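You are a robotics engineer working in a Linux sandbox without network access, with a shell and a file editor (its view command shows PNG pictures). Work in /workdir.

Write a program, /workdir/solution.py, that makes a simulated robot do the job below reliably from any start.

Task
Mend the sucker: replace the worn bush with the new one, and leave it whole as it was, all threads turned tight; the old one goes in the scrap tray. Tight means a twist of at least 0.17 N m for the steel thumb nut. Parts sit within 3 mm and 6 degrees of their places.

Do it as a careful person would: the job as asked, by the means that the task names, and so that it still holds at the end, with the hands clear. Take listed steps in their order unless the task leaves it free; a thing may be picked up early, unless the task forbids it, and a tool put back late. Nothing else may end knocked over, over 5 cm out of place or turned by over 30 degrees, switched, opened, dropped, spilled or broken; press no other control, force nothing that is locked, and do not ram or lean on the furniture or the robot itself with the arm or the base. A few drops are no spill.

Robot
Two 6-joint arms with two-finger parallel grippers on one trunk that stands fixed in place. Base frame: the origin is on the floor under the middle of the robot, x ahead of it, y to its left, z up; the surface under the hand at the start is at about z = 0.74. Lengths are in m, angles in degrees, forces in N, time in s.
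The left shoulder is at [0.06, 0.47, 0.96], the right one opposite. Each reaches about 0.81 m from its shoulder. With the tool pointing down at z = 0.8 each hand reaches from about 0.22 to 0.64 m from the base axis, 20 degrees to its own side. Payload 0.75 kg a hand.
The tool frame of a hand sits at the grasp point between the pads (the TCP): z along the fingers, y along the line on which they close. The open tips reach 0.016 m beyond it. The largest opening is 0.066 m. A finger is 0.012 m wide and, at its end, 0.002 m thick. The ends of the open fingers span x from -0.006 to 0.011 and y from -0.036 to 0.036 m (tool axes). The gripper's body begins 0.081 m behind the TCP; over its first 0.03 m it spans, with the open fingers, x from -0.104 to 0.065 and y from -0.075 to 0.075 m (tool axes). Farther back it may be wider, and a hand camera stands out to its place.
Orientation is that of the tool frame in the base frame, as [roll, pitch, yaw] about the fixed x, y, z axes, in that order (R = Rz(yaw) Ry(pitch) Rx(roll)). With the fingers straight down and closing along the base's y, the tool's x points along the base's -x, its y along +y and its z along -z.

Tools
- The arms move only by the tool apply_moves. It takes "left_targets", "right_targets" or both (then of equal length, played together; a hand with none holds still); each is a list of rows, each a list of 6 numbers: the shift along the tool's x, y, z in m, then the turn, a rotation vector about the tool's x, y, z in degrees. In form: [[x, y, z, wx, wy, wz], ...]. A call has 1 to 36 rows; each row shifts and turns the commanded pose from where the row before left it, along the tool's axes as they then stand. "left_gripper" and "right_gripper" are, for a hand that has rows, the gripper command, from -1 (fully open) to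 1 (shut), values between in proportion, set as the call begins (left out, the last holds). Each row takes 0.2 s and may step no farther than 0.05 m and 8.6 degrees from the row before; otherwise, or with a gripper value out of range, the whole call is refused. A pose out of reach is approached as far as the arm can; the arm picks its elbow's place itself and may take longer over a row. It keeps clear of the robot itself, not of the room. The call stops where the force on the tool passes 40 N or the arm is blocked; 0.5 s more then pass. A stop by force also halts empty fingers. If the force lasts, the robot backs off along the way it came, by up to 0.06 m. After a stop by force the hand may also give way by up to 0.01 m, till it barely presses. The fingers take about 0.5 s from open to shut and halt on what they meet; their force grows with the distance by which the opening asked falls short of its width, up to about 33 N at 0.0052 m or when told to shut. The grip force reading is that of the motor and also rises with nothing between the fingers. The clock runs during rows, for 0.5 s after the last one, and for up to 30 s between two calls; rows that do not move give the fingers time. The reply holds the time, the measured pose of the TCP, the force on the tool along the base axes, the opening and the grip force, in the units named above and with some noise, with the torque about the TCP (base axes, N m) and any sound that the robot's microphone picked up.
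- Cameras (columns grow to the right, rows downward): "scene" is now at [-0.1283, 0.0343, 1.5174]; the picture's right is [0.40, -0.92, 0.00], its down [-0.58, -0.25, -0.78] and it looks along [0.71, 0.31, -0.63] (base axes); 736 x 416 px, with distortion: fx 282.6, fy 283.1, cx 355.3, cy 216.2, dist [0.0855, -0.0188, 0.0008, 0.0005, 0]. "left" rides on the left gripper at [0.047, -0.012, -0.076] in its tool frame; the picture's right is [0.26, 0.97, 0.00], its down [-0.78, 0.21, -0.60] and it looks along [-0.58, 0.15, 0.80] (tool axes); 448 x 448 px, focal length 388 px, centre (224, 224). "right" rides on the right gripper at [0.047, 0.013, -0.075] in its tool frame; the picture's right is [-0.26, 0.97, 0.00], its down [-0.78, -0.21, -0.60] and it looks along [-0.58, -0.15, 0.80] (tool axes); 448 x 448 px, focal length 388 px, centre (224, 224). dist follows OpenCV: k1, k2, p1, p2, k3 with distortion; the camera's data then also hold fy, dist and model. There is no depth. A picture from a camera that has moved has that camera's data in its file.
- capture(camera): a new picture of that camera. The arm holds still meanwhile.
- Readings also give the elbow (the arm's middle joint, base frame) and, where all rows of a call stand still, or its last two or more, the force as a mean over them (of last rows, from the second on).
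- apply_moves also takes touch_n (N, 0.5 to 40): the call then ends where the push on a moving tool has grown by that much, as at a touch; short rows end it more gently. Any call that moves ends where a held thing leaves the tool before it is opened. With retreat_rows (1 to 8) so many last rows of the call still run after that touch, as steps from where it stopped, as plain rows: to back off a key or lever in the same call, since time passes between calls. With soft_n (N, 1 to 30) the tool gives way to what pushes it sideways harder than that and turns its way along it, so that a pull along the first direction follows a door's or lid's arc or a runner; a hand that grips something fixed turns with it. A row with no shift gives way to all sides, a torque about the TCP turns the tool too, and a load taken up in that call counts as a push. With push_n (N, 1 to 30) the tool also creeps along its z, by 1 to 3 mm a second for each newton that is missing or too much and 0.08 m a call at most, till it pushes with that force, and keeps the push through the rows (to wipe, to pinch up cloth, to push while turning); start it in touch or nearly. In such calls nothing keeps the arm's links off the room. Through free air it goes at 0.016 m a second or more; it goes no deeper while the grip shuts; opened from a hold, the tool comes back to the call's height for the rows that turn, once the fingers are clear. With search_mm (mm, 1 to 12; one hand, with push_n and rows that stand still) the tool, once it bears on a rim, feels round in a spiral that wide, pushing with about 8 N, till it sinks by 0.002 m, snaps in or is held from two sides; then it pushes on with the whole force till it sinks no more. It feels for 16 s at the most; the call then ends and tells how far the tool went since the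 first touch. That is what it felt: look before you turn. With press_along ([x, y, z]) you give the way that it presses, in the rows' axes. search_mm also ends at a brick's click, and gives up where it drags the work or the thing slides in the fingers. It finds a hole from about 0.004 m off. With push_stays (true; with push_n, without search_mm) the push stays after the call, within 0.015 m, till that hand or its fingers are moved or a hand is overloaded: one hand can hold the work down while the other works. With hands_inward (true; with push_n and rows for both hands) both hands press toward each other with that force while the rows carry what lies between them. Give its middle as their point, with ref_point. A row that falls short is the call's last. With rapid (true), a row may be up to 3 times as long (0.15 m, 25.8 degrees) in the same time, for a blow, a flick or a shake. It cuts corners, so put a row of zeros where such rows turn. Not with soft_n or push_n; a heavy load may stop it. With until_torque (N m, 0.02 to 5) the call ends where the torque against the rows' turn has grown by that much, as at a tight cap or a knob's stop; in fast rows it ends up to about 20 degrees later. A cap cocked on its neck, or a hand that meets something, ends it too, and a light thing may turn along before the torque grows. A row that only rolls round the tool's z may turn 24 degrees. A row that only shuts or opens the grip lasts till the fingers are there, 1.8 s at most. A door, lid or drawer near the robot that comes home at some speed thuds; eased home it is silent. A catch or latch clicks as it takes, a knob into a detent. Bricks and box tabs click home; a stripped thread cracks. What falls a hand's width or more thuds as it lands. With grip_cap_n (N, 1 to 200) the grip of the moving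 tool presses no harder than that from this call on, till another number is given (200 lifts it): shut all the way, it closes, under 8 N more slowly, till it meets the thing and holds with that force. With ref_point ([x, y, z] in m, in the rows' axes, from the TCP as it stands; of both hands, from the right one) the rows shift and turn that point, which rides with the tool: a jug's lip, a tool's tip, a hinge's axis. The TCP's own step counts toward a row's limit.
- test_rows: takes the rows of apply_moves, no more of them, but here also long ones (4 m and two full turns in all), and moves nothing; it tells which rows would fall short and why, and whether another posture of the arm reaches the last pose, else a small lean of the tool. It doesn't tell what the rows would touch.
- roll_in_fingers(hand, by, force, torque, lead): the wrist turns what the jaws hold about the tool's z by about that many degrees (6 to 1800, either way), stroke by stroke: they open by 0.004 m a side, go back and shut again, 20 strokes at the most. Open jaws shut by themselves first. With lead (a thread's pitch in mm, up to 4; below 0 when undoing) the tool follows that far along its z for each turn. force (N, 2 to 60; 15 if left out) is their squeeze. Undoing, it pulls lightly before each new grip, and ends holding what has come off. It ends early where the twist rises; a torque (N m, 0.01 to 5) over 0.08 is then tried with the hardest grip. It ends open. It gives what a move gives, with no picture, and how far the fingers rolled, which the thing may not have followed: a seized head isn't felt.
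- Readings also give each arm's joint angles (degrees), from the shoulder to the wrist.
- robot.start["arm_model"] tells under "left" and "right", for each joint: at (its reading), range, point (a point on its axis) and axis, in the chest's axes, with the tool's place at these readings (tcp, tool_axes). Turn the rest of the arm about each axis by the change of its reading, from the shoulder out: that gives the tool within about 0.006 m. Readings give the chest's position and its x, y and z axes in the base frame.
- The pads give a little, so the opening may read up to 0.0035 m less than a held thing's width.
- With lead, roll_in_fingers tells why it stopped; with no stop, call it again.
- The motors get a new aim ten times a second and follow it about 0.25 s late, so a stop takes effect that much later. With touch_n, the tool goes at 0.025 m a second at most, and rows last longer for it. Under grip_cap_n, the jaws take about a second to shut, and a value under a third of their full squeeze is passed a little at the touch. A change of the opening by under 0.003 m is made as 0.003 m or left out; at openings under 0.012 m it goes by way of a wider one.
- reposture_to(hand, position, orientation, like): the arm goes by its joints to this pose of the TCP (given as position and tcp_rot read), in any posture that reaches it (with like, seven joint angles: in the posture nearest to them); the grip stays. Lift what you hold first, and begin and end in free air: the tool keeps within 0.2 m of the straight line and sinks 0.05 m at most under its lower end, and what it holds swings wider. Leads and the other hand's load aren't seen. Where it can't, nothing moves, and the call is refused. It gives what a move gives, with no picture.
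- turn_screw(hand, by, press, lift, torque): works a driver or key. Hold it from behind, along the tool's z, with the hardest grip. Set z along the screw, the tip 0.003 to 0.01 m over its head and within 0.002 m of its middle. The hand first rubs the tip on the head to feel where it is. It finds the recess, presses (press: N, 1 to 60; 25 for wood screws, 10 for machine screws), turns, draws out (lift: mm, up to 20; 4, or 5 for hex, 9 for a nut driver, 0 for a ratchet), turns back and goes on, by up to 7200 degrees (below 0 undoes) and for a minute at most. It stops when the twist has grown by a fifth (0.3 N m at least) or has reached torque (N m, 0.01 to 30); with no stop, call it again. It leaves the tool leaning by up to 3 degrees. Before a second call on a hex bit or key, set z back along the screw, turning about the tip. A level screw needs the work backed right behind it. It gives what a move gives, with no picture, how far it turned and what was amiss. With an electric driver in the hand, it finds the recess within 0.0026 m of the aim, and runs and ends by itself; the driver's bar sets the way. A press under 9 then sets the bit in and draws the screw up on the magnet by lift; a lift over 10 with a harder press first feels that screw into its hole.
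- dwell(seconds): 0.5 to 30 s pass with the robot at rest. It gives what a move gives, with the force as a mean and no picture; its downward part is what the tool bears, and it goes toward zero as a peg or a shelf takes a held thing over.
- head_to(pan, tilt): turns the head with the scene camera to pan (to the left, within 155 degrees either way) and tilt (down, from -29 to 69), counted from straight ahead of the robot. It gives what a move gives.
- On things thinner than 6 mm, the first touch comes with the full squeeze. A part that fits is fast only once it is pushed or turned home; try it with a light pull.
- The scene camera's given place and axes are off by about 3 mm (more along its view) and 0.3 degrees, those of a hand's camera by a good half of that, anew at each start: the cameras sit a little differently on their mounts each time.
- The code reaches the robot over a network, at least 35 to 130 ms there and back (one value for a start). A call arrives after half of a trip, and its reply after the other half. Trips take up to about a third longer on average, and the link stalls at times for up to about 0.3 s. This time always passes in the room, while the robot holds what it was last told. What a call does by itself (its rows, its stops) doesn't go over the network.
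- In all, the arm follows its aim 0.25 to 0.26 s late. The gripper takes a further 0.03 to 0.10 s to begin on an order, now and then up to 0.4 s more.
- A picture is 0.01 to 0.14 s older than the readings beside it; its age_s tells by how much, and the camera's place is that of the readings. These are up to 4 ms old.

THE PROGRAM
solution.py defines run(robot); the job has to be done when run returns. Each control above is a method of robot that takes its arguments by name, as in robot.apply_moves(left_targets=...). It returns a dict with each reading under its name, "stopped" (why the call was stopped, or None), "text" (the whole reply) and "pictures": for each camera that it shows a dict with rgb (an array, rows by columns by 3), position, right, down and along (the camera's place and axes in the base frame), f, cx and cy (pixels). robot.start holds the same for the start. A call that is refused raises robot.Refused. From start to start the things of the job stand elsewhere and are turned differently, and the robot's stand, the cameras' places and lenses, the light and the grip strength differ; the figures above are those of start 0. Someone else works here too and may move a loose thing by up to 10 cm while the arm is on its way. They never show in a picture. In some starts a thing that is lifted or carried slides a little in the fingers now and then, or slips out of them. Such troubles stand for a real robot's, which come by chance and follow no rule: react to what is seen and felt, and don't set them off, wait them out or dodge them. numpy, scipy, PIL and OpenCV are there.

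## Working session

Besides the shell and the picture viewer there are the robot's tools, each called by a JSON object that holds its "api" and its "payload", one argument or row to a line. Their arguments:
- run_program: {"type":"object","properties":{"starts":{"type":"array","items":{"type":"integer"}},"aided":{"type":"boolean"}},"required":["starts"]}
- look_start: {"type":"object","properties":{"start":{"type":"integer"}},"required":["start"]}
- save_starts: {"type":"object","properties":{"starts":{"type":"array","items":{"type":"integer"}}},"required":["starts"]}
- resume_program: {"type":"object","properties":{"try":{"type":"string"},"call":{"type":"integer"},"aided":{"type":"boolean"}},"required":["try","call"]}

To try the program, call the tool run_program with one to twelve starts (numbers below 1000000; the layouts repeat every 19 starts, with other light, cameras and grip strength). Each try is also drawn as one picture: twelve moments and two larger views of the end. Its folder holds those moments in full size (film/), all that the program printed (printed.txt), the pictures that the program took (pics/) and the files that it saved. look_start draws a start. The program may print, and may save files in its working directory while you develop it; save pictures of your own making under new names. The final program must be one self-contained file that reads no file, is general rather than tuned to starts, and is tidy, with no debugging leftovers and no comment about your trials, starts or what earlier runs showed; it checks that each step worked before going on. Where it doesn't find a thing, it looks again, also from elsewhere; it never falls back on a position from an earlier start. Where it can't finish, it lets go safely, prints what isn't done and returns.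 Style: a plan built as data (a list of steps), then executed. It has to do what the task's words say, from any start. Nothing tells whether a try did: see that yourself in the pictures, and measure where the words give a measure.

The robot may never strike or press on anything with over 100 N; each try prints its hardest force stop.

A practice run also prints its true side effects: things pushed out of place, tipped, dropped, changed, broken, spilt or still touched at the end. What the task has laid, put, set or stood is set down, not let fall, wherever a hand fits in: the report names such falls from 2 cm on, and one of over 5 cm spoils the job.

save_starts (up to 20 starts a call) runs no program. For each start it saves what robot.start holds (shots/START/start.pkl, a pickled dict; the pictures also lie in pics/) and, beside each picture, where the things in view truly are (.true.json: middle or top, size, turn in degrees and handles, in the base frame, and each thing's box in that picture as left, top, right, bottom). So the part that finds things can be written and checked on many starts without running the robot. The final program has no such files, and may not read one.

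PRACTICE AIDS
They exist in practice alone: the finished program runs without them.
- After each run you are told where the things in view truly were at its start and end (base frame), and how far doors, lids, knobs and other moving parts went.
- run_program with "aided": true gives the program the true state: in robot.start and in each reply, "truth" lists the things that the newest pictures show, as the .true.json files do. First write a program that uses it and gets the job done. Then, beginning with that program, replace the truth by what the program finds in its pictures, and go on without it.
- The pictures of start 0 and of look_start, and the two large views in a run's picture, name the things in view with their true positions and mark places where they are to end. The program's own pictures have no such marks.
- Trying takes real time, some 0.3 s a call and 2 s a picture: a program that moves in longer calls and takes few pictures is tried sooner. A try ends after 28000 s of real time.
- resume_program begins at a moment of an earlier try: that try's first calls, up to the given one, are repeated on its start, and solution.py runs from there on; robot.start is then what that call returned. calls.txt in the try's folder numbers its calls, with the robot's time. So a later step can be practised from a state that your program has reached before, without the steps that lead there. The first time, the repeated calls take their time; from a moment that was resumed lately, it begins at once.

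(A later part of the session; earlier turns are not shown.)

```bash
cd /workdir && cat src/p5_hands.py
```

```text
# ---------------------------------------------------------------- handling the parts

NUT_OPENING, LIGHT_GRIP = 33.0, 21.2
HARDEST, TIGHT, TIGHT_ENOUGH, LOOSE = 0.32, 0.25, 0.2, 0.11
LEAN_BACK, LEAN_AHEAD = -35, 40


def leans_from(least):
    return np.arange(least, LEAN_AHEAD, 3)


class Hands(Bench):
    """Taking, carrying, fitting and turning parts."""

    def tool_for(self, place, heading, hold=None):
        """The tool's pose with the held part level at a place."""
        return yawed(heading, place[:3, 3]) @ inv(self.hold if hold is None else hold)

    def clearance(self, part, tools):
        """How near the open hand comes to anything but a part, in each of the poses."""
        points = hand_points(part.opening, self.arm.mount[:3, 3])
        near = [thing for thing in self.obstacles(part) if 0 < distance_to(apply(tools[0], PADS[None]), [thing])[0] < 150]
        return distance_to(np.vstack([apply(tool, points) for tool in tools]), near).reshape(len(tools), -1).min(1)

    def stance(self, part, place, leans=leans_from(0), at_seat=False):
        return self.best_stance(part, place, leans, at_seat)[1:]

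    def best_stance(self, part, place, leans, at_seat, blocked=()):
        """The cost, heading and lean of the best way to have a part at a place; earlier leans are preferred.

        A well bent arm is the steadier, so the hand leans out to spare the arm some of its reach.
        Headings at which the hand has been blocked are shunned. A fallen part is laid down
        askew to the arm, where the wrist can lean both ways to turn it up.
        """
        arm = self.arm
        radial = bearing_of(place[:3, 3], arm.chain.shoulder)
        easiest, headings = radial, radial + np.arange(-150, 151, 7.5)
        if not part.round and not (self.held and not at_seat):
            headings = radial + wrap(yaw_of(place) + np.array([0] if part.tilt else [0, 180]) - radial)
        elif at_seat and part.swing < 90:
            middle = self.middle_heading(place)
            headings = middle + np.arange(-part.swing, part.swing + 1, 5)
            easiest = middle if part.form is NUT else radial
        rise, ease = (max(0, part.pin + 10 - part.seat[2, 3]), 35) if at_seat else (15, 20)
        sample = self.tool_for(place, radial, part.hold(0))
        error = arm.reading_for(sample) @ inv(sample)
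        options = []
        for lean in leans:
            tools = [self.tool_for(place, heading, part.hold(lean)) for heading in headings]
            clears = np.full(len(tools), np.inf) if at_seat else self.clearance(part, tools)
            for heading, tool, clear in zip(headings, tools, clears):
                spare = min(arm.chain.spare(error @ shift(z=up) @ tool) for up in (0, rise))
                cost = abs(lean - leans[0]) + 0.05 * abs(heading - easiest)
                cost += 0.2 * max(0, abs(heading - radial) - 90) + 10 * max(0, abs(heading - radial) - 150)
                cost += 4 * max(0, 12 - clear) + 6 * max(0, 4 - clear) + 0.6 * max(0, ease - spare) + 3 * max(0, 12 - spare)
                cost += 5 * max(0, 15 - arm.chain.wrist_bend(error @ tool))
                cost += 0.3 * max(0, 55 - abs(heading - radial)) * bool(self.held and part.tilt)
                cost += 25 * sum(abs(heading - other) < 6 for other in blocked)
                options.append((cost + 1.2 * max(0, lean - 12) * (at_seat and part.form is NUT), heading, lean))
        return min(options)

    def middle_heading(self, place):
        """The way along the sucker's x axis that is nearer to the arm's own bearing."""
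        radial = bearing_of(place[:3, 3], self.arm.chain.shoulder)
        return radial + wrap(yaw_of(self.sucker) - radial, 180)

    def way_to_take(self, part, least_lean, blocked):
        """The stance for taking a part: a fallen one so that it can be turned up, a crowded one as there is room."""
        leans = np.arange(LEAN_BACK, LEAN_AHEAD + 1, 5)[::np.sign(part.tilt)] if part.tilt else leans_from(least_lean)
        ways = (0, 1, -1) if part.form is PLATE else (0, 1) if part.form is BUSH or part.tilt % 180 else (0,)
        options = []
        for crowded in (0,) if part.mounted else ways:
            part.lay(part.tilt, crowded)
            shunned = [heading for way, heading in blocked if way == crowded]
            cost, heading, lean = self.best_stance(part, part.place, leans_from(0) if crowded else leans, part.mounted, shunned)
            options.append((cost + (35 if part.tilt else 15) * abs(crowded), crowded, heading, lean))
        _, crowded, heading, lean = min(options)
        part.lay(part.tilt, crowded)
        return heading, lean

    def reach_for(self, part, least_lean=0):
        """Put the open fingers round a part."""
        arm, blocked = self.arm, []
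        for _ in range(8):
            heading, lean = self.way_to_take(part, least_lean, blocked)
            hold, planned, way = part.hold(lean), part.place, (part.tilt, part.crowded)
            above = max(30, part.height - part.grip[2] + 18, part.pin - part.seat[2, 3] if part.mounted else 0)
            back = apply(yawed(heading), np.array([0 if part.mounted else -0.7 * max(0, lean - 15), 0, above]))
            arm.travel(shift(*back) @ self.grasp(part, heading, hold), opening=part.opening)
            view = self.sight()
            if not (self.scan(part, view, 35) if part.doubtful else self.locate(part, view)):
                self.search(part, *[] if part.mounted else [view])
                continue
            step = gap(part.place, planned)
            if (part.tilt, part.crowded) != way or np.hypot(*step[:2]) > 12 or part.tilt % 180 and abs(step[5]) > 0.5:
                continue
            part.doubtful = False
            miss = arm.miss(shift(z=7) @ self.grasp(part, heading, hold), PADS)
            aside = shift(*miss[:2], -4) @ arm.command
            arm.send(arm.straight(arm.command, aside, 15) + arm.straight(aside, shift(*miss) @ arm.command, 8))
            if self.locate(part, self.sight()):
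                tool = self.grasp(part, heading, hold)
                if arm.creep(tool, force=3, near=1) < 2.5:
                    arm.settle(tool)
                    self.hold, self.heading, self.lean = hold, heading, lean
                    return
                blocked.append((part.crowded, heading))
                arm.relax()
        raise Trouble(f"the fingers could not be put round the {part.name}")

    def grasp(self, part, heading, hold):
        """The tool's pose for taking a part where it is now."""
        if not part.round:
            heading += wrap(yaw_of(part.place) - heading, 180)
        return self.tool_for(shift(*apply(part.place, UP * part.grip[2]) - UP * part.grip[2]), heading, hold)

    def shut_on(self, part):
        """Take hold of a part."""
        arm = self.arm
        arm.grip(0)
        if not part.waist - 4.5 < arm.width < part.width + (4 if part.crowded else 1.5):
            arm.grip(part.opening)
            part.doubtful = not part.mounted
            raise Trouble(f"the fingers missed the {part.name}")
        arm.relax()
        self.hold = shift(*(inv(arm.tool) @ part.place)[:3, 3] * [1, 0, 1]) @ pose(self.hold[:3, :3])
        self.held, arm.holding, part.firm = part, True, False

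    def release(self):
        """Count the held part as standing by itself from now on."""
        self.arm.relax()
        self.held.place, self.held, self.arm.holding = self.arm.tool @ self.hold, None, False

    def let_go(self, above=30):
        """Open the fingers and draw them up."""
        opening = self.held.opening
        self.release()
        self.arm.grip(opening)
        self.arm.move_by(z=above, stride=8)

    def pick_up(self, part, least_lean=0):
        """Take a part off its pin or off the bench."""
        arm = self.arm
        self.reach_for(part, least_lean)
        self.shut_on(part)
        if part.mounted:
            if not self.draw_off(part):
                raise Trouble(f"the {part.name} does not come off")
        elif arm.creep(shift(z=20) @ arm.tool, force=8, stride=8, near=6) > 10:
            self.let_go()
            part.lost = part.doubtful = True
            raise Trouble(f"the {part.name} does not lift")
        else:
            self.sight()

    def draw_off(self, part, pulls=3):
        """Lift the held part off its pin; if it does not come, leave it as it was."""
        arm, start, foot = self.arm, self.arm.tool, part.place[2, 3]
        top = TABLE + part.pin
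        if part.pin == PISTON_TOP:
            top = max(top + 9, apply(self.piston.place, UP * self.piston.height)[2])
        for _ in range(pulls):
            end = shift(z=top + 4 - (start @ self.hold)[2, 3]) @ start
            if arm.creep(end, force=part.force, stride=4, wiggle=part.wiggle, near=2) < 4:
                self.sight()
                if part.place[2, 3] > top - 1.5:
                    part.mounted = False
                    return True
        arm.creep(shift(z=foot - (start @ self.hold)[2, 3]) @ start, force=1, near=1.5)
        return False

    def fetch(self, part, least_lean, most_lean=LEAN_AHEAD):
        """Have a part upright in the fingers, with their lean within bounds."""
        for _ in range(8):
            if self.held is not part:
                self.pick_up(part, least_lean)
            else:
                self.sight()
            if not part.tilt and not part.crowded and least_lean - 5 < self.lean <= most_lean:
                return
            self.park()
        raise Trouble(f"the {part.name} cannot be taken the right way")

    def free_spot(self, part, near, arms):
        """The bare place nearest to a point where the arms can easily set down or take a part."""
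        cells, room = Scene.GRID[::3, ::3].reshape(-1, 2), self.room[::3, ::3].ravel()
        points = np.c_[cells, np.full(len(cells), TABLE)]
        clear = np.minimum(room, distance_to(points, self.obstacles(part)))
        cost = np.linalg.norm(cells - near[:2], axis=1) + 20 * np.maximum(0, part.radius + 42 - clear)
        cost += 20 * np.maximum(0, 125 - np.linalg.norm(cells - self.sucker[:2, 3], axis=1))
        for arm in arms:
            cost += 5 * np.maximum(0, np.abs(np.linalg.norm(cells - arm.chain.shoulder[:2], axis=1) - 440) - 120)
        return shift(*points[cost.argmin()])

    def set_down(self, place, play=4, ground=plain):
        """Stand the held part at a place, by feel."""
        arm, part = self.arm, self.held
        heading, _ = self.stance(part, place, [self.lean])
        arm.travel(shift(z=6 + play) @ self.tool_for(place, heading))
        view = self.sight()
        if view.lacks(apply(inv(view.camera) @ place, circle(0, 0, part.radius + 8)[:, :3]), ground, self.solids(view)):
            raise Trouble(f"the place for the {part.name} is not as it was")
        depth = part.place[2, 3] - place[2, 3] + play
        if arm.creep(shift(z=-depth) @ arm.tool, self.hold[:3, 3], force=3, stride=4) > 2 * play + 4:
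            if not self.see_held(self.sight()):
                self.let_go()
                part.lost = True
            raise Trouble(f"something is in the way of the {part.name}")
        self.let_go()
        part.place = shift(z=place[2, 3] - part.place[2, 3]) @ upright(part.place)

    def turn_over(self, part):
        """Take the fallen part in the fingers as turned toward upright, by as much as the hand can lean."""
        turn = np.clip(part.tilt, LEAN_BACK - self.lean, LEAN_AHEAD - self.lean)
        if abs(turn) > 50 and not part.crowded:
            lying = self.hold @ part.rest
            part.lay(part.tilt - turn)
            self.hold, self.lean = lying @ inv(part.rest), self.lean + turn

    def park(self):
        """Put the held part on the bench, between the sucker and the robot."""
        part, fallen = self.held, bool(self.held.tilt)
        self.turn_over(part)
        toward = yawed(bearing_of(self.arm.chain.shoulder, self.sucker[:3, 3]), self.sucker[:3, 3])
        self.set_down(self.free_spot(part, apply(toward, np.array([215 if fallen else 125, 0, 0])), [self.arm]))
        part.lay(min(part.tilts, key=lambda tilt: abs(tilt - part.tilt)))
        view = self.sight()
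        if not (self.scan(part, view, 35) if fallen else self.locate(part, view)):
            self.search(part, view)

    def pin_of(self, part, view):
        """The top of the pin that a part goes over, as a place."""
        if part.pin == PISTON_TOP:
            self.locate(self.piston, view)
            return self.piston.place @ shift(z=self.piston.height)
        return self.seat_of(part, part.pin - part.seat[2, 3])

    def depth_of(self, part, pin):
        """How far a part is down its pin at least."""
        return min(pin[2, 3], TABLE + part.pin + 1) - part.place[2, 3]

    def thread_on(self, part, depth):
        """Bring the held part down over its pin; where it bears on the pin's top, feel for the hole."""
        arm = self.arm
        for k in range(5):
            pin = self.pin_of(part, self.sight())
            if part.place[2, 3] > pin[2, 3] + 7:
                arm.creep(self.tool_for(shift(z=4) @ pin, self.heading), self.hold[:3, 3], force=2, near=1.5)
                pin = self.pin_of(part, self.sight())
            if self.depth_of(part, pin) < -1:
                arm.settle(self.tool_for(pin, self.heading), self.hold[:3, 3], level=1.2)
            down = shift(*pin[:2, 3], part.place[2, 3] + self.depth_of(part, pin) - depth - 2)
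            arm.creep(self.tool_for(down, self.heading), self.hold[:3, 3], force=1.5, stride=2)
            pin = self.pin_of(part, self.sight())
            if k and self.depth_of(part, pin) < depth - 2 and np.hypot(*gap(part.place, pin)[:2]) < 4.5:
                arm.press(6, search_mm=5)
                pin = self.pin_of(part, self.sight())
            if self.depth_of(part, pin) > depth - 2 and np.hypot(*gap(part.place, pin)[:2]) < 6:
                part.mounted = part.form is not NUT or self.takes_thread(part)
                if part.mounted:
                    return
            arm.relax()
            arm.move_by(z=25 + pin[2, 3] - part.place[2, 3], stride=6)
            self.sight()
            if self.lean < self.stance(part, self.seat_of(part), at_seat=True)[1] - 6:
                break
            arm.move(self.tool_for(shift(z=14) @ pin, self.heading), stride=5)
        raise Trouble(f"the {part.name} does not go onto its pin")

    def takes_thread(self, nut):
        """Give the held nut a first turn, and try with a light pull whether it is fast."""
        self.arm.roll(self.sweep(nut))
        self.arm.creep(shift(z=7) @ self.arm.tool, force=2.5, stride=2.5, near=1.5)
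        self.sight()
        return self.rise_of(nut) < THREAD_LENGTH + 4

    def push_home(self, part):
        """Work the held part down its pin into its seat."""
        arm = self.arm
        for k in range(9):
            aside = yawed(137 * k) @ shift(0.7 * np.sqrt(k))
            seat = shift(*aside[:3, 3]) @ self.seat_of(part, -2)
            force, before = part.force * min(1, (k + 1) / 4), arm.tool[2, 3]
            arm.creep(self.tool_for(seat, self.heading), self.hold[:3, 3], force=force, wiggle=part.wiggle)
            self.sight()
            stuck = k > 2 and arm.tool[2, 3] > before - 1
            if self.rise_of(part) < (5 if stuck else 1.2):
                return
            arm.relax()
        raise Trouble(f"the {part.name} does not go home")

    def press_on(self, part, force):
        """Press on the middle of a part on its pin with the shut fingertips."""
        arm = self.arm
        heading, lean = self.stance(part, part.place, at_seat=True)
        hold = inv(pose(leaning(lean), UP * part.form.mouth - leaning(lean) @ TIPS))
        arm.travel(shift(z=30) @ self.tool_for(part.place, heading, hold), opening=part.opening)
        if not self.locate(part, self.sight()):
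            part.lost = True
            raise Trouble(f"the {part.name} is not on its pin")
        tool = self.tool_for(shift(*apply(part.place, UP * part.form.mouth) - UP * part.form.mouth), heading, hold)
        arm.grip(0)
        arm.creep(shift(z=9) @ tool, TIPS, force=2, near=2)
        arm.settle(tool, TIPS, level=1.2)
        arm.creep(shift(z=-3) @ tool, TIPS, force=4)
        arm.press(force, 15)
        arm.move_by(z=35, stride=8)
        arm.grip(part.opening)

    def carry_to_pin(self, part):
        """Fetch a part and hold it over its pin."""
        seat = self.seat_of(part)
        lean = self.stance(part.standing(), seat, at_seat=True)[1]
        self.fetch(part, lean, lean + 10)
        self.heading = self.stance(part, seat, [self.lean], at_seat=True)[0]
        top = PISTON_TOP + self.rise_of(self.piston) if part.pin == PISTON_TOP or not part.round else part.pin
        self.arm.travel(self.tool_for(self.seat_of(part, top + 14 - part.seat[2, 3]), self.heading))

    def sweep(self, nut):
        """How far the hand may roll either way at a nut without meeting the piston."""
        return min(45, 65 - abs(self.heading - self.middle_heading(nut.place)))

    def steady(self, nut, roll):
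        """Have the open hand round a nut, rolled by so much and without strain."""
        arm = self.arm
        tool = self.tool_for(self.seat_of(nut, self.rise_of(nut)), self.heading, nut.hold(self.lean)) @ yawed(roll)
        arm.roll_to(tool, NUT_OPENING)
        for _ in range(3):
            miss = arm.miss(tool, PADS)
            level = -2.5 < miss[2] < 3 + min(1.5, self.rise_of(nut))
            if level and np.hypot(*miss[:2]) < 3:
                return
            if not level:
                arm.creep(tool, force=2, stride=2, near=2)
            arm.settle(tool, tries=4)
            arm.relax()

    def stroke(self, nut, start, end, opening):
        """Turn a nut by one roll of the wrist; gives how far the hand rose meanwhile."""
        self.steady(nut, start)
        height, rise = self.arm.tool[2, 3], self.rise_of(nut) - THREAD_PITCH * (end - start) / 360
        self.arm.roll(end - start, wait=2, opening=opening)
        if self.arm.width < nut.width - 4.5 or np.hypot(*(apply(self.arm.tool, PADS) - nut.place[:3, 3])[:2]) > 9:
            raise Trouble(f"the fingers have come off the {nut.name}")
        nut.place = self.seat_of(nut, np.clip(rise, 0, THREAD_LENGTH))
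        return self.arm.tool[2, 3] - height

    def strokes_for(self, nut, length):
        return int(np.ceil(max(0, length) / THREAD_PITCH * 180 / self.sweep(nut)))

    def wrench(self, nut, way):
        """Turn a nut on (1) or off (-1) in small steps with the hardest grip; gives the highest twist that it took.

        A leaning hand strains against the stud more with each step, and that share is not counted.
        """
        arm = self.arm
        self.steady(nut, -25 * way)
        arm.roll(8 * way)
        free, highest = arm.twisting(), 0.0
        arm.grip(0)
        for k in range(9):
            arm.roll(3.5 * way)
            twist = way * (arm.twisting() - free)
            highest = max(highest, twist - 0.018 * k)
            if twist >= HARDEST:
                break
        arm.grip(NUT_OPENING)
        return highest

    def ease(self, nut):
        """Turn a stuck nut off with the fingertips pressing the plate down."""
        arm = self.arm
        self.steady(nut, 20)
        arm.creep(shift(z=-10) @ arm.tool, force=8)
        arm.grip(0)
        arm.send([arm.command @ yawed(-3 * k) for k in range(1, 11)])
        arm.relax()
        arm.grip(NUT_OPENING)

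    def reach_nut(self, nut):
        """Put the open fingers round a nut on its stud."""
        known = self.rise_of(nut)
        self.reach_for(nut)
        if not nut.mounted:
            raise Trouble(f"the {nut.name} is not on its stud")
        nut.place = self.seat_of(nut, np.clip(known if nut.firm else self.rise_of(nut), 0, THREAD_LENGTH))

    def run_down(self, nut, strokes):
        """Turn a nut on by so many strokes with a light grip, and then on till it is tight."""
        sweep, twists = self.sweep(nut), []
        for _ in range(8):
            for _ in range(strokes):
                self.stroke(nut, -sweep, sweep, LIGHT_GRIP)
            twists.append(self.wrench(nut, 1))
            if twists[-1] >= TIGHT or sum(twist >= TIGHT_ENOUGH for twist in twists) >= 2:
                self.arm.move_by(z=30, stride=8)
                return self.check_seat(nut)
            strokes = 3 * (twists[-1] < LOOSE)
        raise Trouble(f"the {nut.name} does not get tight")

    def seated(self, part, view):
        return self.locate(part, view) and self.rise_of(part) < (2 if part.form in (BUSH, PLATE) else 3)

    def check_seat(self, part):
        """Look whether a part is home, from where the hand is or else from the front."""
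        if not (self.seated(part, self.sight()) or self.seated(part, self.look_at(part.place[:3, 3], 150))):
            raise Trouble(f"the {part.name} is not in its seat")
        part.place, part.firm = self.seat_of(part), part.form in (BUSH, PLATE, NUT)
```

```bash
cd /workdir && cat src/p6_job.py src/p7_run.py; echo ------; cat src/dev.py
```

```text
# ---------------------------------------------------------------- the steps of the job
# Each step goes on from whatever state it finds, so that it can be tried again.

class Job(Hands):

    def stow(self, arm):
        """Draw an arm back before its own shoulder."""
        tool = pose(leaning(0), [330, arm.chain.shoulder[1] * 0.77, TABLE + 260])
        arm.travel(tool)

    def survey(self):
        """Find the sucker, the tray, the new bush and the bare parts of the bench."""
        for arm in self.arms.values():
            arm.relax()
        scenes = [Scene(self.robot.start["pictures"]["scene"])]
        suckers = scenes[0].suckers()
        if not suckers:
            for arm in self.arms.values():
                self.stow(arm)
            scenes.append(self.scene())
            suckers = scenes[-1].suckers()
        if not suckers:
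            raise Trouble("the sucker is nowhere to be seen")
        self.sucker = suckers[0]
        self.arm, self.helper = sorted(self.arms.values(), key=lambda arm: np.linalg.norm(arm.chain.shoulder - self.sucker[:3, 3]))
        self.fitter = self.arm
        self.stow(self.helper)
        scenes.append(self.scene())
        self.mount_all()
        if not self.calibrate():
            raise Trouble("the hand's camera does not show the sucker")
        self.sucker = self.arm.shed_world_error() @ self.sucker
        self.mount_all()
        self.room = np.max([scene.room() for scene in scenes + [self.scene()]], axis=0)
        spare = self.parts["new bush"]
        for scene in scenes:
            self.tray = next(iter(scene.trays()), self.tray)
            bushes = [place for place in scene.places(brass, 250, 2200) if 40 < np.linalg.norm(gap(place, self.sucker)[:2]) < 330]
            spare.place = next(iter(bushes), spare.place)
        if spare.place is None:
            spare.place = self.sucker
            self.search(spare)

    def mount_all(self):
        for part in self.parts.values():
            if part.name != "new bush":
                part.place, part.mounted, part.firm = self.seat_of(part), True, True

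    def take_off(self, name):
        part = self.parts[name]
        if name == "cup":
            self.piston.firm = self.parts["ring"].firm = False
        if part.mounted and self.held is not part:
            self.pick_up(part)
        if self.held:
            self.park()

    def press_piston(self):
        """Push the piston down into the body and set it upright."""
        arm, piston = self.arm, self.piston
        for _ in range(3):
            if not self.locate(piston, self.look_at(self.sucker[:3, 3] + UP * 80, 150)):
                raise Trouble("the piston is not to be seen")
            tip = apply(inv(self.sucker) @ piston.place, UP * piston.height)
            if tip[2] < PISTON_TOP + 2 and np.hypot(*tip[:2]) < 4:
                return
            self.reach_for(piston)
            self.shut_on(piston)
            arm.creep(self.tool_for(self.seat_of(piston, -1), self.heading), force=piston.force, wiggle=piston.wiggle)
            self.let_go()
            piston.place = self.seat_of(piston)
        raise Trouble("the piston does not go down")

    def loosen(self, name):
        """Break a nut loose and turn it clear of the plate."""
        nut = self.parts[name]
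        self.reach_nut(nut)
        for number in range(10):
            twist = self.wrench(nut, -1)
            if twist < LOOSE:
                for _ in range(4):
                    self.stroke(nut, self.sweep(nut), -self.sweep(nut), 0)
                return
            if number >= 2 or number and twist >= TIGHT:
                self.ease(nut)
        raise Trouble(f"the {name} does not come loose")

    def unscrew(self, name):
        """Run a nut up its thread, lift it off and stand it on the bench."""
        nut = self.parts[name]
        if nut.mounted:
            self.reach_nut(nut)
            nut.firm, sweep = False, self.sweep(nut)
            for number in range(self.strokes_for(nut, THREAD_LENGTH + 3 - self.rise_of(nut))):
                near_top = self.rise_of(nut) > THREAD_LENGTH - 0.8
                self.stroke(nut, sweep, 0 if near_top and number % 3 == 0 else -sweep, 0)
                if near_top:
                    self.shut_on(nut)
                    if self.draw_off(nut, 1):
                        break
                    self.release()
                    nut.place = self.seat_of(nut, THREAD_LENGTH)
            else:
                raise Trouble(f"the {name} does not come off its thread")
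        if self.held:
            self.park()

    def find_tray(self):
        """Look where the tray is now; gives how far it has moved."""
        last, self.tray = self.tray, next(iter(self.scene().trays()), None)
        if self.tray is None:
            self.stow(self.arm)
            self.tray = next(iter(self.scene().trays()), None)
        if self.tray is None:
            raise Trouble("the scrap tray is nowhere to be seen")
        return np.inf if last is None else np.linalg.norm(gap(self.tray, last)[:2])

    def change_hands(self):
        self.stow(self.arm)
        self.arm, self.helper = self.helper, self.arm

    def in_tray(self, part):
        return self.held is not part and level_distance(part.place[:3, 3], self.tray[:3, 3]) < 45

    def scrap(self, name):
        """Take a part off and stand it in the scrap tray, with the other hand if that lies too far.

        A part that has fallen into the tray is taken up once more and set down properly.
        """
        part = self.parts[name]
        if self.tray is None:
            self.find_tray()
        if not self.in_tray(part) or part.doubtful and not self.retaken:
            self.retaken = self.in_tray(part)
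            if self.stance(part.standing(), self.tray)[1] > 15 and self.arm is self.fitter:
                self.hand_over(part)
            self.fetch(part, self.stance(part.standing(), self.tray)[1])
            for _ in range(3):
                heading, _ = self.stance(part, self.tray, [self.lean])
                self.arm.travel(self.tool_for(shift(z=140) @ self.tray, heading))
                if self.find_tray() < 15:
                    break
            self.set_down(shift(z=TRAY_FLOOR - TABLE) @ self.tray, 10, red)
            if not self.locate(part, self.sight()):
                part.lost = True
                raise Trouble(f"the {name} is not to be seen in the tray")
        if self.arm is not self.fitter:
            self.change_hands()

    def hand_over(self, part):
        """Leave a part where the other hand reaches it, and go on with that hand."""
        if not self.in_tray(part):
            self.fetch(part, 0)
            between = (self.sucker[:3, 3] + self.tray[:3, 3]) / 2
            self.set_down(self.free_spot(part, between, self.arms.values()))
        self.change_hands()
        self.calibrate()

    def put_on(self, name):
        """Slide a part down its pin into its seat."""
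        part = self.parts[name]
        self.start_on_pin(part, 6)
        self.push_home(part)
        self.let_go(PISTON_TOP + 10 - part.seat[2, 3])
        self.check_seat(part)

    def start_on_pin(self, part, depth):
        """Have a part in the fingers, and so far down its pin at least."""
        if not part.mounted:
            self.carry_to_pin(part)
            self.thread_on(part, depth)
        elif self.held is not part:
            self.reach_for(part)
            self.shut_on(part)

    def screw_on(self, name):
        """Start a nut on its stud, run it down and turn it tight."""
        nut, fresh = self.parts[name], not self.parts[name].mounted
        self.start_on_pin(nut, 4.6)
        self.release()
        nut.place = self.seat_of(nut, THREAD_LENGTH if fresh else np.clip(self.rise_of(nut), 0, THREAD_LENGTH))
        self.run_down(nut, self.strokes_for(nut, self.rise_of(nut) + 0.2))

    def tighten(self, name):
        """Try a nut again, now that both bear on the plate."""
        nut = self.parts[name]
        self.reach_nut(nut)
        self.run_down(nut, 0)

    def snap_on(self, name):
        """Set a part on the piston's stem, and press it down with the fingertips till it snaps."""
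        arm, part = self.arm, self.parts[name]
        if not part.mounted:
            arm.sounds = ""
            self.start_on_pin(part, 4)
            self.let_go()
        for force in (18, 24, 30):
            if "snap" not in arm.sounds:
                self.press_on(part, force)
        if "snap" not in arm.sounds:
            raise Trouble(f"the {name} does not snap on")
        self.check_seat(part)

    def stand_clear(self):
        """Look the sucker over from above, and draw the hand back."""
        view = self.look_at(self.sucker[:3, 3] + UP * 80, 170)
        for name in ("first nut", "second nut", "cup"):
            part = self.parts[name]
            if not self.locate(part, view) or abs(self.rise_of(part)) > 3:
                raise Trouble(f"the {name} is not in its seat")
        self.stow(self.arm)

    def raise_hand(self):
        """Get the hand up into free air, leaving on its pin what is on it."""
        arm, part = self.arm, self.held
        arm.relax()
        if part and not arm.holding:
            part.place, part.lost, self.held = arm.tool @ self.hold, True, None
        elif part and part.mounted:
            self.let_go(0)
        if not self.held and arm.opening < arm.width + 3:
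            arm.grip(arm.width + GAPE)
        arm.move_by(z=max(0, TRAVEL_HEIGHT - arm.tool[2, 3]), stride=6)

    def recover(self):
        """After a trouble, raise the hand and find again what was lost."""
        self.raise_hand()
        for part in self.parts.values():
            if part.lost:
                self.retrieve(part)

    def retrieve(self, part):
        """Find a part that was dropped, on its pin or elsewhere."""
        below, seat = shift(*part.place[:2, 3], TABLE) @ yawed(yaw_of(part.place)), self.seat_of(part)
        part.lay(0)
        part.mounted = np.hypot(*gap(below, seat)[:2]) < 60
        part.place = self.seat_of(part, np.clip(self.rise_of(part), 0, part.pin - part.seat[2, 3] - 3))
        if not (part.mounted and any(self.locate(part, self.look_at(seat[:3, 3], 150, turn)) for turn in (0, 40))):
            part.place, part.mounted = below, False
            self.search(part)
        part.lost = False

    def give_up(self):
        """Set down what is held and draw the hand back, as far as that can be done safely."""
        try:
            self.raise_hand()
            if self.held:
                self.park()
            self.stow(self.arm)
        except (Trouble, self.robot.Refused) as trouble:
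            print(f"the hand is not clear: {trouble}")


TRIES = 5
PLAN = [
    (Job.survey,),
    (Job.take_off, "cup"),
    (Job.take_off, "ring"),
    (Job.press_piston,),
    (Job.loosen, "second nut"),
    (Job.loosen, "first nut"),
    (Job.unscrew, "first nut"),
    (Job.unscrew, "second nut"),
    (Job.take_off, "plate"),
    (Job.scrap, "worn bush"),
    (Job.press_piston,),
    (Job.put_on, "new bush"),
    (Job.put_on, "plate"),
    (Job.screw_on, "second nut"),
    (Job.screw_on, "first nut"),
    (Job.tighten, "second nut"),
    (Job.tighten, "first nut"),
    (Job.put_on, "ring"),
    (Job.snap_on, "cup"),
    (Job.stand_clear,),
]


def title(step, *arguments):
    return " ".join([step.__name__.replace("_", " "), *arguments])


def attempt(job, step, *arguments):
    """Do one step of the plan, recovering and trying again after a trouble."""
    for number in range(TRIES):
        try:
            if number:
                job.recover()
            step(job, *arguments)
            return True
        except (Trouble, job.robot.Refused, ValueError, cv2.error) as trouble:
            print(f"{title(step, *arguments)}: {trouble}")
    return False


def run(robot):
    job = Job(robot)
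    for number, entry in enumerate(PLAN):
        if not attempt(job, *entry):
            job.give_up()
            print("Not done:", ", ".join(title(*entry) for entry in PLAN[number:]))
            return
    print("The sucker is mended, and the worn bush is in the scrap tray.")
------

import pickle as _pickle, time as _time, copy as _copy, glob as _glob, traceback as _tb
np.set_printoptions(suppress=True, linewidth=200, precision=2)
DEV = dict(n=0, truth=None, log=[], fits=[], pics=[], marks={}, base=None, depth=0, job=None)
_trace = open('trace.txt', 'w')
def say(*a):
    print(f'{DEV["n"]:4d} ' + '  ' * DEV['depth'] + ' '.join(str(x) for x in a), file=_trace, flush=True)
def _r(x, k=1): return np.round(x, k)
def _rel(frame, point=np.zeros(3)):
    J = DEV['job']
    return apply(inv(J.sucker) @ frame, point) if J is not None and J.sucker is not None else apply(frame, point)
def _tilt(frame): return np.degrees(np.arccos(np.clip(frame[2, 2], -1, 1)))
def _true(name):
    J = DEV['job']; out = []
    for t in DEV['truth'] or []:
        if 'centre' in t and name.split()[-1] in t['name'] and ('bush' not in name or name == t['name']):
            out.append((t['centre'], t))
    return out
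def _truth_text(part):
    J = DEV['job']; c = _true(part.name)
    if not c or part.place is None: return ''
    t = min(c, key=lambda p: np.linalg.norm(1000 * np.array(p[0]) - part.place[:3, 3]))[1]
    S = DEV.get('true_sucker', J.sucker)
    return f"| true {_r(apply(inv(S), 1000 * np.array(t['centre']))[:2], 0)} foot {round(t['foot_top_z'][0] * 1000 - 740)} tilt {t['tilt']}" + (f" yaw {t['yaw']:.0f}" if 'nut' in part.name else '')
class _Robot:
    def __init__(s, r, start): s._r = r; s.start = start; s.Refused = r.Refused
    def __getattr__(s, name):
        f = getattr(s._r, name)
        def call(**kw):
            DEV['n'] += 1
            r = f(**kw)
            if r.get('truth') and r.get('pictures'): DEV['truth'] = r['truth']
            if r.get('heard') or 'push_n' in kw: say('!', name, 'HEARD', r.get('heard'), r.get('stopped'), r.get('the left tool went since the first touch'), r.get('left_mean force'), 'clock', r['clock'])
            DEV['log'].append((DEV['n'], name, kw, {k: v for k, v in r.items() if k != 'pictures'}))
            for cam, p in r.get('pictures', {}).items():
                DEV['pics'].append((DEV['n'], cam, {**p, 'rgb': cv2.imencode('.png', p['rgb'])[1]}))
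            return r
        return call
_send = Arm.send
def _logged_send(a, commands, opening=None, **o):
    try: return _send(a, commands, opening, **o)
    finally:
        J = DEV['job']; r = a.reply; s = a.side
        t = a.tool; pt = J.hold[:3, 3] if J.held and J.arm is a else PADS
        say(f". {'foot' if pt is not PADS else 'pads'} {_r(_rel(t, pt))} hd {wrap(yaw_of(t) + 180):.0f} lag {_r(np.degrees(a.angles - a.aims() - a.sag))} eff {a.effort():.1f} w {a.width:.1f} g {r[s + '_grip_force']:.0f} F {_r(r[s + '_ft_force'], 0)} Tz {r[s + '_torque'][2]} tw {a.twisting():.2f}",
            '!' + r['stopped'][:70] if r['stopped'] else '', '!HEARD ' + str(r['heard']) if r.get('heard') else '', '!REACH' if 'out of reach' in r['text'] else '')
def _dropping_send(a, commands, opening=None, **o):
    J = DEV['job']
    if globals().get('DROP') and a.holding and len(commands) > 8 and not J.held.mounted:
        rng = DEV.setdefault('rng', np.random.default_rng(int(1e4 * a.read[0, 3]) + globals().get('SEED', 0)))
        done = DEV.setdefault('dropped', [])
        if rng.random() < DROP and (J.held.name, len(DEV['marks'])) not in done:
            done.append((J.held.name, len(DEV['marks']))); k = rng.integers(1, len(commands) - 1)
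            _logged_send(a, commands[:k], opening, **o); a.holding = False
            say('!! DROP', J.held.name); _logged_send(a, commands[k:k + 1], J.held.opening)
            raise Slip('drop')
    return _logged_send(a, commands, opening, **o)
Arm.send = _dropping_send
_fit = View.fit
def _name(s):
    if isinstance(s[0], Laid): return (_name0(s[0].shape), s[0].frame)
    return _name0(s)
def _name0(s):
    for k, v in globals().items():
        if v is s: return k
    return '?'
def _packed(v):
    if not hasattr(v, 'packed'): v.packed = np.packbits(v.hidden)
    return v.packed
def _logged_fit(self, group, prior, spread, about, others=(), reach=0, swing=False):
    found = _fit(self, group, prior, spread, about, others, reach, swing)
    DEV['fits'].append(dict(n=DEV['pics'][-1][0] if DEV['pics'] else 0, group=[(_name(s), p) for s, p in group], others=[(_name(s), p) for s, p in others],
        prior=prior, spread=spread, about=about, reach=reach, swing=swing, frame=found.frame, score=found.score, count=found.count, hidden=_packed(self), camera=self.camera))
    return found
View.fit = _logged_fit
def _short(v):
    if isinstance(v, Part): return v.name
    if isinstance(v, np.ndarray) and v.shape == (4, 4): return f'@{_r(_rel(v))}'
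    if isinstance(v, (float, np.floating)): return f'{v:.2f}'
    if isinstance(v, tuple): return '(' + ','.join(_short(x) for x in v) + ')'
    if isinstance(v, (View, range, Scene)): return ''
    if isinstance(v, Arm): return v.side
    if isinstance(v, list): return '[..]'
    return str(v)
def _wrap(cls, name, before=True, after=None):
    f = getattr(cls, name)
    def g(s, *a, **k):
        if before: say(f'> {name}', *[_short(x) for x in a], *[f'{x}={_short(y)}' for x, y in k.items()])
        DEV['depth'] += before; n0 = len(DEV['fits']); t0 = s.arm.tool if isinstance(s, Bench) else None
        h0 = s.hold if isinstance(s, Bench) else None
        try: r = f(s, *a, **k)
        except Trouble as e:
            DEV['depth'] -= before; say(f'< {name} RAISED {type(e).__name__} {e}'); raise
        DEV['depth'] -= before
        if after: say(f'< {name}', after(s, a, r, DEV['fits'][n0:], t0, h0))
        return r
    setattr(cls, name, g)
def _best(fits):
    f = max(fits, key=lambda f: f['score'] * np.sqrt(f['count'])); return f"{f['score']:.2f}/{f['count']}"
def _sight(s, a, r, fits, t0, h0):
    g = gap(s.arm.tool, t0)
    return f"{_best(fits[:1])} {'' if r.anchored else 'LOOSE'} corr {_r(g[:3])} {_r(np.degrees(g[3:]))}"
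def _held(s, a, r, fits, t0, h0):
    p = s.held; d = inv(h0) @ s.hold; c = UP * p.grip
    return f"{p.name} {_best(fits)} {'MISSED' if h0 is s.hold else ''} moved {_r(apply(d, c) - c)} {_r(np.degrees(logm(d[:3, :3])))} foot {_r(_rel(p.place))} tilt {_tilt(p.place):.1f} {_truth_text(p)}"
def _located(s, a, r, fits, t0, h0):
    p = a[0]
    return f"{p.name} {r} {'REST %d' % p.tilt if p.tilt else ''} {_best(fits) if fits else ''} " + (f"foot {_r(_rel(p.place))} mid {_r(_rel(p.place, p.middle)[:2])} tilt {_tilt(p.place):.1f} {_truth_text(p)}" if p.place is not None else '')
_ret = lambda s, a, r, *_: _short(r)
_wrap(Bench, 'sight', False, _sight); _wrap(Bench, 'see_held', False, _held); _wrap(Bench, 'locate', False, _located); _wrap(Bench, 'scan', False, _located)
for _n in ('creep', 'press'): _wrap(Arm, _n, True, _ret)
_wrap(Arm, 'settle')
_wrap(Arm, 'find_mount', False, lambda s, a, r, fits, *_: f'{r} {_best(fits)}')
for _n in ('stance', 'free_spot'): _wrap(Hands, _n, False, _ret)
for _n in ('wrench', 'takes_thread'): _wrap(Hands, _n, True, _ret)
_wrap(Hands, 'stroke', False, lambda s, a, r, *_: f'{a[1]:.0f} {a[2]:.0f} rose {r:.1f} rise {s.rise_of(a[0]):.1f}')
for _c, _skip in ((Bench, ('search', 'calibrate', 'look_at')), (Job, ('recover', 'retrieve', 'give_up', 'change_hands', 'stand_up')), (Hands, ('reach_for', 'let_go', 'draw_off', 'set_down', 'thread_on', 'push_home', 'carry_to_pin', 'press_on', 'park'))):
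    for _n in _skip:
        if hasattr(_c, _n): _wrap(_c, _n)
def _plain(v):
    if isinstance(v, Part): return ('#part', v.name)
    if isinstance(v, Arm): return ('#arm', v.side)
    return _copy.deepcopy(v)
def mark(job, name):
    DEV['marks'][name] = dict(n=DEV['n'], truth=DEV['truth'], true_sucker=DEV.get('true_sucker'),
        job={k: _plain(v) for k, v in vars(job).items() if k not in ('robot', 'arms', 'parts')},
        arms={s: {k: _plain(v) for k, v in vars(a).items() if k not in ('robot', 'chain')} for s, a in job.arms.items()},
        parts={n: {k: _plain(v) for k, v in vars(p).items() if k in ('place', 'mounted', 'firm', 'lost', 'doubtful', 'tilt', 'last_known')} for n, p in job.parts.items()})
    say(f'== {name} @call {DEV["n"]} clock {job.arm.reply["clock"]}')
def restore(job):
    m = DEV['base']
    def live(v):
        if isinstance(v, tuple) and len(v) == 2 and isinstance(v[0], str):
            if v[0] == '#part': return job.parts[v[1]]
            if v[0] == '#arm': return job.arms[v[1]]
        return v
    for k, v in m['job'].items(): setattr(job, k, live(v))
    for s, d in m['arms'].items():
        for k, v in d.items(): setattr(job.arms[s], k, live(v))
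        job.arms[s].holding = bool(job.arms[s].holding)
    for n, d in m['parts'].items():
        for k, v in d.items(): setattr(job.parts[n], k, live(v))
        job.parts[n].lay(job.parts[n].tilt)
    DEV['truth'] = m['truth']
    if 'fitter' not in m['job']: job.fitter = job.arms['left']
    for a in job.arms.values(): a.relax(); DEV['n'] -= 0
    if m['true_sucker'] is not None: DEV['true_sucker'] = m['true_sucker']
_init = Job.__init__
def _job_init(job, robot):
    _init(job, robot); DEV['job'] = job
    if DEV['base']: restore(job)
    else:
        for t in robot.start.get('truth') or []:
            if t['name'] == 'blue cover plate' and 'centre' in t: DEV['true_sucker'] = yawed(t['yaw'], [1000 * t['centre'][0], 1000 * t['centre'][1], TABLE])
Job.__init__ = _job_init
def _marked(k, f):
    def g(job, *a):
        if k not in DEV['marks']:
            mark(job, k)
        say('#####', f.__name__, *a); DEV['depth'] = 0
        try: return f(job, *a)
        except Trouble as e:
            say('STEP RAISED', e); print(f'[{DEV["n"]}]', end=' '); raise
    g.__name__ = f.__name__; g.__doc__ = f.__doc__
    return g
_run = run
def run(robot):
    t = _time.time()
    start = robot.start
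    PLAN[:] = [(_marked(k, step[0]), *step[1:]) for k, step in enumerate(PLAN)][:globals().get('UPTO', 99)]
    if 'arm_model' not in start or start.get('clock', 0) > 0.5:
        old = _pickle.load(open(f'/workdir/runs/{RESUME[0]}/log.pkl', 'rb'))
        start = old['start']; DEV['base'] = old['marks'][RESUME[1]]; DEV['n'] = DEV['base']['n']
        PLAN[:] = PLAN[RESUME[2] if len(RESUME) > 2 else RESUME[1]:]
    try:
        _run(_Robot(robot, start))
        mark(DEV['job'], 'end')
    except Exception:
        say(_tb.format_exc()); print(_tb.format_exc()[-350:])
    finally:
        print('\ncalls', DEV['n'], 'pictures', len(DEV['pics']), 'real', round(_time.time() - t), 'clock', DEV['job'].arm.reply['clock'])
        DEV['start'] = start; DEV['job'] = None
        pics, fits = DEV.pop('pics'), DEV.pop('fits')
        _pickle.dump(DEV, open('log.pkl', 'wb'))
        for k in range(0, len(pics), 60): _pickle.dump(pics[k:k + 60], open(f'pics{k:03d}.pkl', 'wb'))
        _pickle.dump(fits, open('fits.pkl', 'wb'))
```

```bash
cd /workdir && cat ed.py tr.sh steps.sh dl.py; ./tr.sh 049:36 940 975 all | cut -c1-230
```

```text
def sub(path, old, new, count=1):
    path='src/'+path; s=open(path).read(); assert s.count(old)>=1, (path, old); open(path,'w').write(s.replace(old,new,count))
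def cut(path, first, last, new):
    path='src/'+path; s=open(path).read(); a=s.index(first); b=s.index(last,a+1) if last else len(s); open(path,'w').write(s[:a]+new+s[b:])
A,E4,H,J,P,V,S='p3_arm.py','p4_eyes.py','p5_hands.py','p6_job.py','p1b_parts.py','p2_vision.py','p2b_scene.py'

B='p1_shapes.py'
#!/bin/bash
# tr.sh run:start [from to [all]]: trace; without 'all' the single moves are left out unless flagged
if [[ $1 == *:* ]]; then f=runs/${1%:*}_start${1#*:}/trace.txt; else f=$(ls runs/$1_*/trace.txt | head -1); fi
awk -v a=${2:-0} -v b=${3:-99999} '$1>=a && $1<=b' $f | if [ -n "$4" ]; then cat; else grep -vE '^ *[0-9]+ +(\. [^!]*$|> (creep|settle|let_go|look_at)|< (stroke|settle True|creep -?0\.))'; fi | grep -vE '< press None|LOOSE corr \[0. 0. 0.\]' | sed -E 's/ +/ /g; s/\[ /[/g; s/ \]/]/g; s/\. /  /g; s/\.\]/]/g; s/-0 /0 /g; s/ +/ /g; s/^ //' | cut -c1-150
#!/bin/bash
# steps.sh RUN: seconds per step and the twists
for r in runs/$1_*; do echo -n "${r#runs/} "; awk '$2=="==" {if (t!="") printf "%.0f ", $7-t; t=$7} END {print ""}' $r/trace.txt; [ -n "$2" ] && awk '/#####/ && /nut/ {printf " |%s", substr($3,1,2)} /< wrench/ {printf " %.0f", 100*$4} END {print ""}' $r/trace.txt; done
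import pickle,sys,glob
exec(open('src/p1_shapes.py').read());exec(open('src/p1b_parts.py').read());exec(open('src/p2_vision.py').read());exec(open('src/p2b_scene.py').read());exec(open('src/p3_arm.py').read())
np.set_printoptions(suppress=True,linewidth=200,precision=2)
def load(run):
    d=glob.glob('runs/%s_start%s'%tuple((run+':*').split(':')[:2]))[0];D=pickle.load(open(d+'/log.pkl','rb'))
    if 'pics' not in D: D['pics']=[p for f in sorted(glob.glob(d+'/pics*.pkl')) for p in pickle.load(open(f,'rb'))];D['fits']=pickle.load(open(d+'/fits.pkl','rb'))
    return D
def extra(reply): return ' | '.join(l for l in reply['text'].split('\n') if not l.startswith(('left_','right_','chest','head','clock','left joints','right joints')))
def rd(r,s='left'): return pose(Rotation.from_euler('xyz',r[s+'_tcp_rot'],degrees=True).as_matrix(),1000*np.array(r[s+'_position']))
def dump(run,a,b):
    D=load(run);c=rd(D['start']);ch=Chain(D['start'],'left')
    for n,name,kw,r in D['log']:
        c0=c
        for row in kw.get('left_targets',[]): c=c@pose(expm(np.radians(row[3:])),1000*np.array(row[:3]))
        if a<=n<=b and 'left_position' in r:
            q=ch.inverse(rd(r),np.radians(r['left_joint angles'])[JOINTS])
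            print(n,name[:5],len(kw.get('left_targets',[])),'dcmd',np.round(c[:3,3]-c0[:3,3],1),'read',rd(r)[:3,3],'lag',np.round(np.degrees(q-ch.inverse(c,q)),1),'F',r['left_ft_force'],r['left_gripper_width'],extra(r)[:150])
def picture(D,n):
    p=[p for k,c,p in D['pics'] if k==n][0]
    return {**p,'rgb':cv2.imdecode(p['rgb'],1)}
940 foot [-117.3 -184.9 -0.6] hd -92 lag [0 -1.2 -0.1 0 0.5 -0.3] eff -16.3 w 22.7 g 33 F [-6 6 14] Tz 0.02 tw -0.01 
941 foot [-117.3 -184.9 -0.5] hd -92 lag [0.2 -0.8 -0.1 0.4 0.3 -0.2] eff -10.8 w 22.7 g 33 F [-9 6 10] Tz 0.05 tw 0.00 
941 < creep 3.52
941 > let_go
943 pads [-113.1 -185.3 14.3] hd -92 lag [0 0 0 0 0 -0.1] eff 0.0 w 38.7 g 0 F [0 0 -0] Tz 0.04 tw -0.05 
944 pads [-112.5 -183.9 39.1] hd -92 lag [0 0.8 -0.2 -0.2 -0.6 0.2] eff 11.2 w 38.7 g 0 F [8 -7 -8] Tz -0.12 tw -0.05 
945 < scan first nut True REST -90 0.60/134 foot [-113.3 -190.5 -2.4] mid [-113.3 -190.5] tilt 0.0 | true [-45 0] foot 68 tilt 0 yaw -90
945 > reach_for first nut 0
946 pads [-130.3 -189.6 40.2] hd -93 lag [0.1 -0.7 -0.5 -0.6 0.2 0.1] eff -10.4 w 38.7 g 0 F [2 0 4] Tz -0.22 tw -0.08 
947 < locate first nut True REST -90 0.64/111 foot [-111.1 -192 0.3] mid [-111.1 -192] tilt 0.1 | true [-45 0] foot 68 tilt 0 yaw -90
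948 pads [-112.1 -194.8 17.9] hd -92 lag [-0.2 -0.5 -0.2 -0.6 0.2 0.1] eff -7.5 w 38.7 g 0 F [-4 2 5] Tz -0.2 tw -0.03 
949 < locate first nut True REST -90 0.63/114 foot [-111.5 -191.6 0.7] mid [-111.5 -191.6] tilt 0.1 | true [-45 0] foot 68 tilt 0 yaw -90
949 > creep @[-117.7 -191.3 22.9] force=3 near=1
950 pads [-111.6 -194.2 14.2] hd -92 lag [-0.2 -0.5 0.1 -0.1 0.1 0] eff -6.9 w 38.7 g 0 F [-6 3 5] Tz -0.17 tw 0.02 
951 pads [-111.4 -192.6 12.6] hd -93 lag [-0.1 -0.6 0.2 0.1 0 -0.1] eff -8.0 w 38.7 g 0 F [-7 1 6] Tz 0.07 tw 0.05 
951 < creep 0.18
951 > settle @[-117.7 -191.3 22.9]
952 pads [-111.7 -192.6 12] hd -93 lag [0 -0.6 0.3 0.3 -0.2 -0.3] eff -8.0 w 22.7 g 33 F [-4 3 4] Tz -0.17 tw 0.01 
953 > creep @[-117.9 -192.2 42.5] force=8 stride=8 near=6
954 foot [-109.1 -190.3 9.3] hd -92 lag [0.1 0.6 -0.3 -0.2 -0.5 0.2] eff 8.3 w 22.7 g 33 F [3 -1 -8] Tz 0.13 tw 0.10 
955 foot [-109.9 -189.7 17.6] hd -93 lag [0 0.8 -0.5 0.3 -0.3 -0.5] eff 10.8 w 22.7 g 33 F [8 -2 -11] Tz 0.14 tw 0.06 
955 < creep 3.13
956 < see_held first nut 0.66/82 moved [-0.5 0.1 -0.2] [0 0.6 0.1] foot [-110.5 -189.6 17.4] tilt 0.4 | true [-45 0] foot 68 tilt 0 yaw -90
956 > park
956 < free_spot @[-116.8 -184.8 0]
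956 > set_down @[-116.8 -184.8 0]
956 < stance (-91.78,-35.00)
957 ! apply_moves HEARD thud stopped in row 8 (left hand): the held thing left the tool; the commanded pose is now the measured one None None clock 13
958 foot [-104.3 -197.3 143.6] hd -92 lag [0 0 0 0 0.1 -0.1] eff 0.5 w 0.0 g 26 F [-2 0 -2] Tz 0.11 tw 0.06 
958 < set_down RAISED Slip the part has left the fingers
958 < park RAISED Slip the part has left the fingers
958 < carry_to_pin RAISED Slip the part has left the fingers
958 STEP RAISED the part has left the fingers
958 > recover
960 pads [-113.3 -196.7 146.3] hd -92 lag [0 0 0 0 0 0] eff -0.0 w 15.0 g 0 F [-3 -1 -2] Tz 0.17 tw 0.09 
961 pads [-114.6 -198.9 154.6] hd -91 lag [-0.1 0.5 0.4 0.1 0 -0.5] eff 7.4 w 15.0 g 0 F [0 -1 -8] Tz 0.21 tw 0.10 
961 > retrieve first nut
961 > search first nut
961 > look_at [341.53 275.49 740] 260 0
962 pads [-132.6 -272.6 155.9] hd -35 lag [-0.2 0.2 -0.5 0.2 0.5 -0.5] eff 3.6 w 65.9 g 0 F [7 -5 1] Tz 0.04 tw 0.02 
963 < sight 0.75/980 corr [0 -1 -0] [-0.1 0 -0.1]
963 < scan first nut True REST -90 0.63/135 foot [48.7 -38.6 -0.7] mid [48.6 -38.5] tilt 0.4 | true [45 0] foot 68 tilt 0 yaw -90
963 ##### screw_on first nut
963 > carry_to_pin first nut
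963 < stance (-89.83,0)
963 > reach_for first nut 0
965 pads [49.9 -35.6 71.9] hd -123 lag [-0.1 0 0.1 0.2 -0.2 -0.1] eff -0.3 w 34.9 g 0 F [0 0 -1] Tz 0.0 tw -0.00 
965 < reach_for RAISED Trouble the left hand was stopped on its way
965 < carry_to_pin RAISED Trouble the left hand was stopped on its way
965 STEP RAISED the left hand was stopped on its way
965 > recover
967 pads [49.6 -36.3 145.5] hd -122 lag [0 0.5 1.2 0.1 -0.6 -0.2] eff 4.3 w 34.7 g 0 F [6 -5 -5] Tz -0.02 tw -0.02 
967 ##### screw_on first nut
967 > carry_to_pin first nut
967 < stance (-89.83,0)
967 > reach_for first nut 0
969 pads [49.2 -36.6 71.8] hd -124 lag [-0.1 0 0.1 0.2 -0.1 -0.1] eff -0.2 w 35.2 g 0 F [-3 2 -1] Tz 0.0 tw -0.00 
969 < reach_for RAISED Trouble the left hand was stopped on its way
969 < carry_to_pin RAISED Trouble the left hand was stopped on its way
969 STEP RAISED the left hand was stopped on its way
969 > recover
971 pads [49.1 -36.5 147.1] hd -123 lag [0 0.7 0.6 0.1 -0.3 -0.2] eff 6.1 w 35.0 g 0 F [1 -1 -7] Tz 0.01 tw -0.00 
971 ##### screw_on first nut
971 > carry_to_pin first nut
971 < stance (-89.83,0)
971 > reach_for first nut 0
973 pads [49.3 -36.7 72] hd -124 lag [0 0 0.1 0 -0.2 0] eff -0.4 w 34.2 g 0 F [12 -9 2] Tz 0.0 tw 0.01 
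973 < reach_for RAISED Trouble the left hand was stopped on its way
973 < carry_to_pin RAISED Trouble the left hand was stopped on its way
973 STEP RAISED the left hand was stopped on its way
973 > give_up
975 pads [49.4 -36.8 145.7] hd -123 lag [0 0.9 0.7 0.1 -0.4 0] eff 7.1 w 34.4 g 0 F [2 -2 -7] Tz 0.0 tw 0.01 
```

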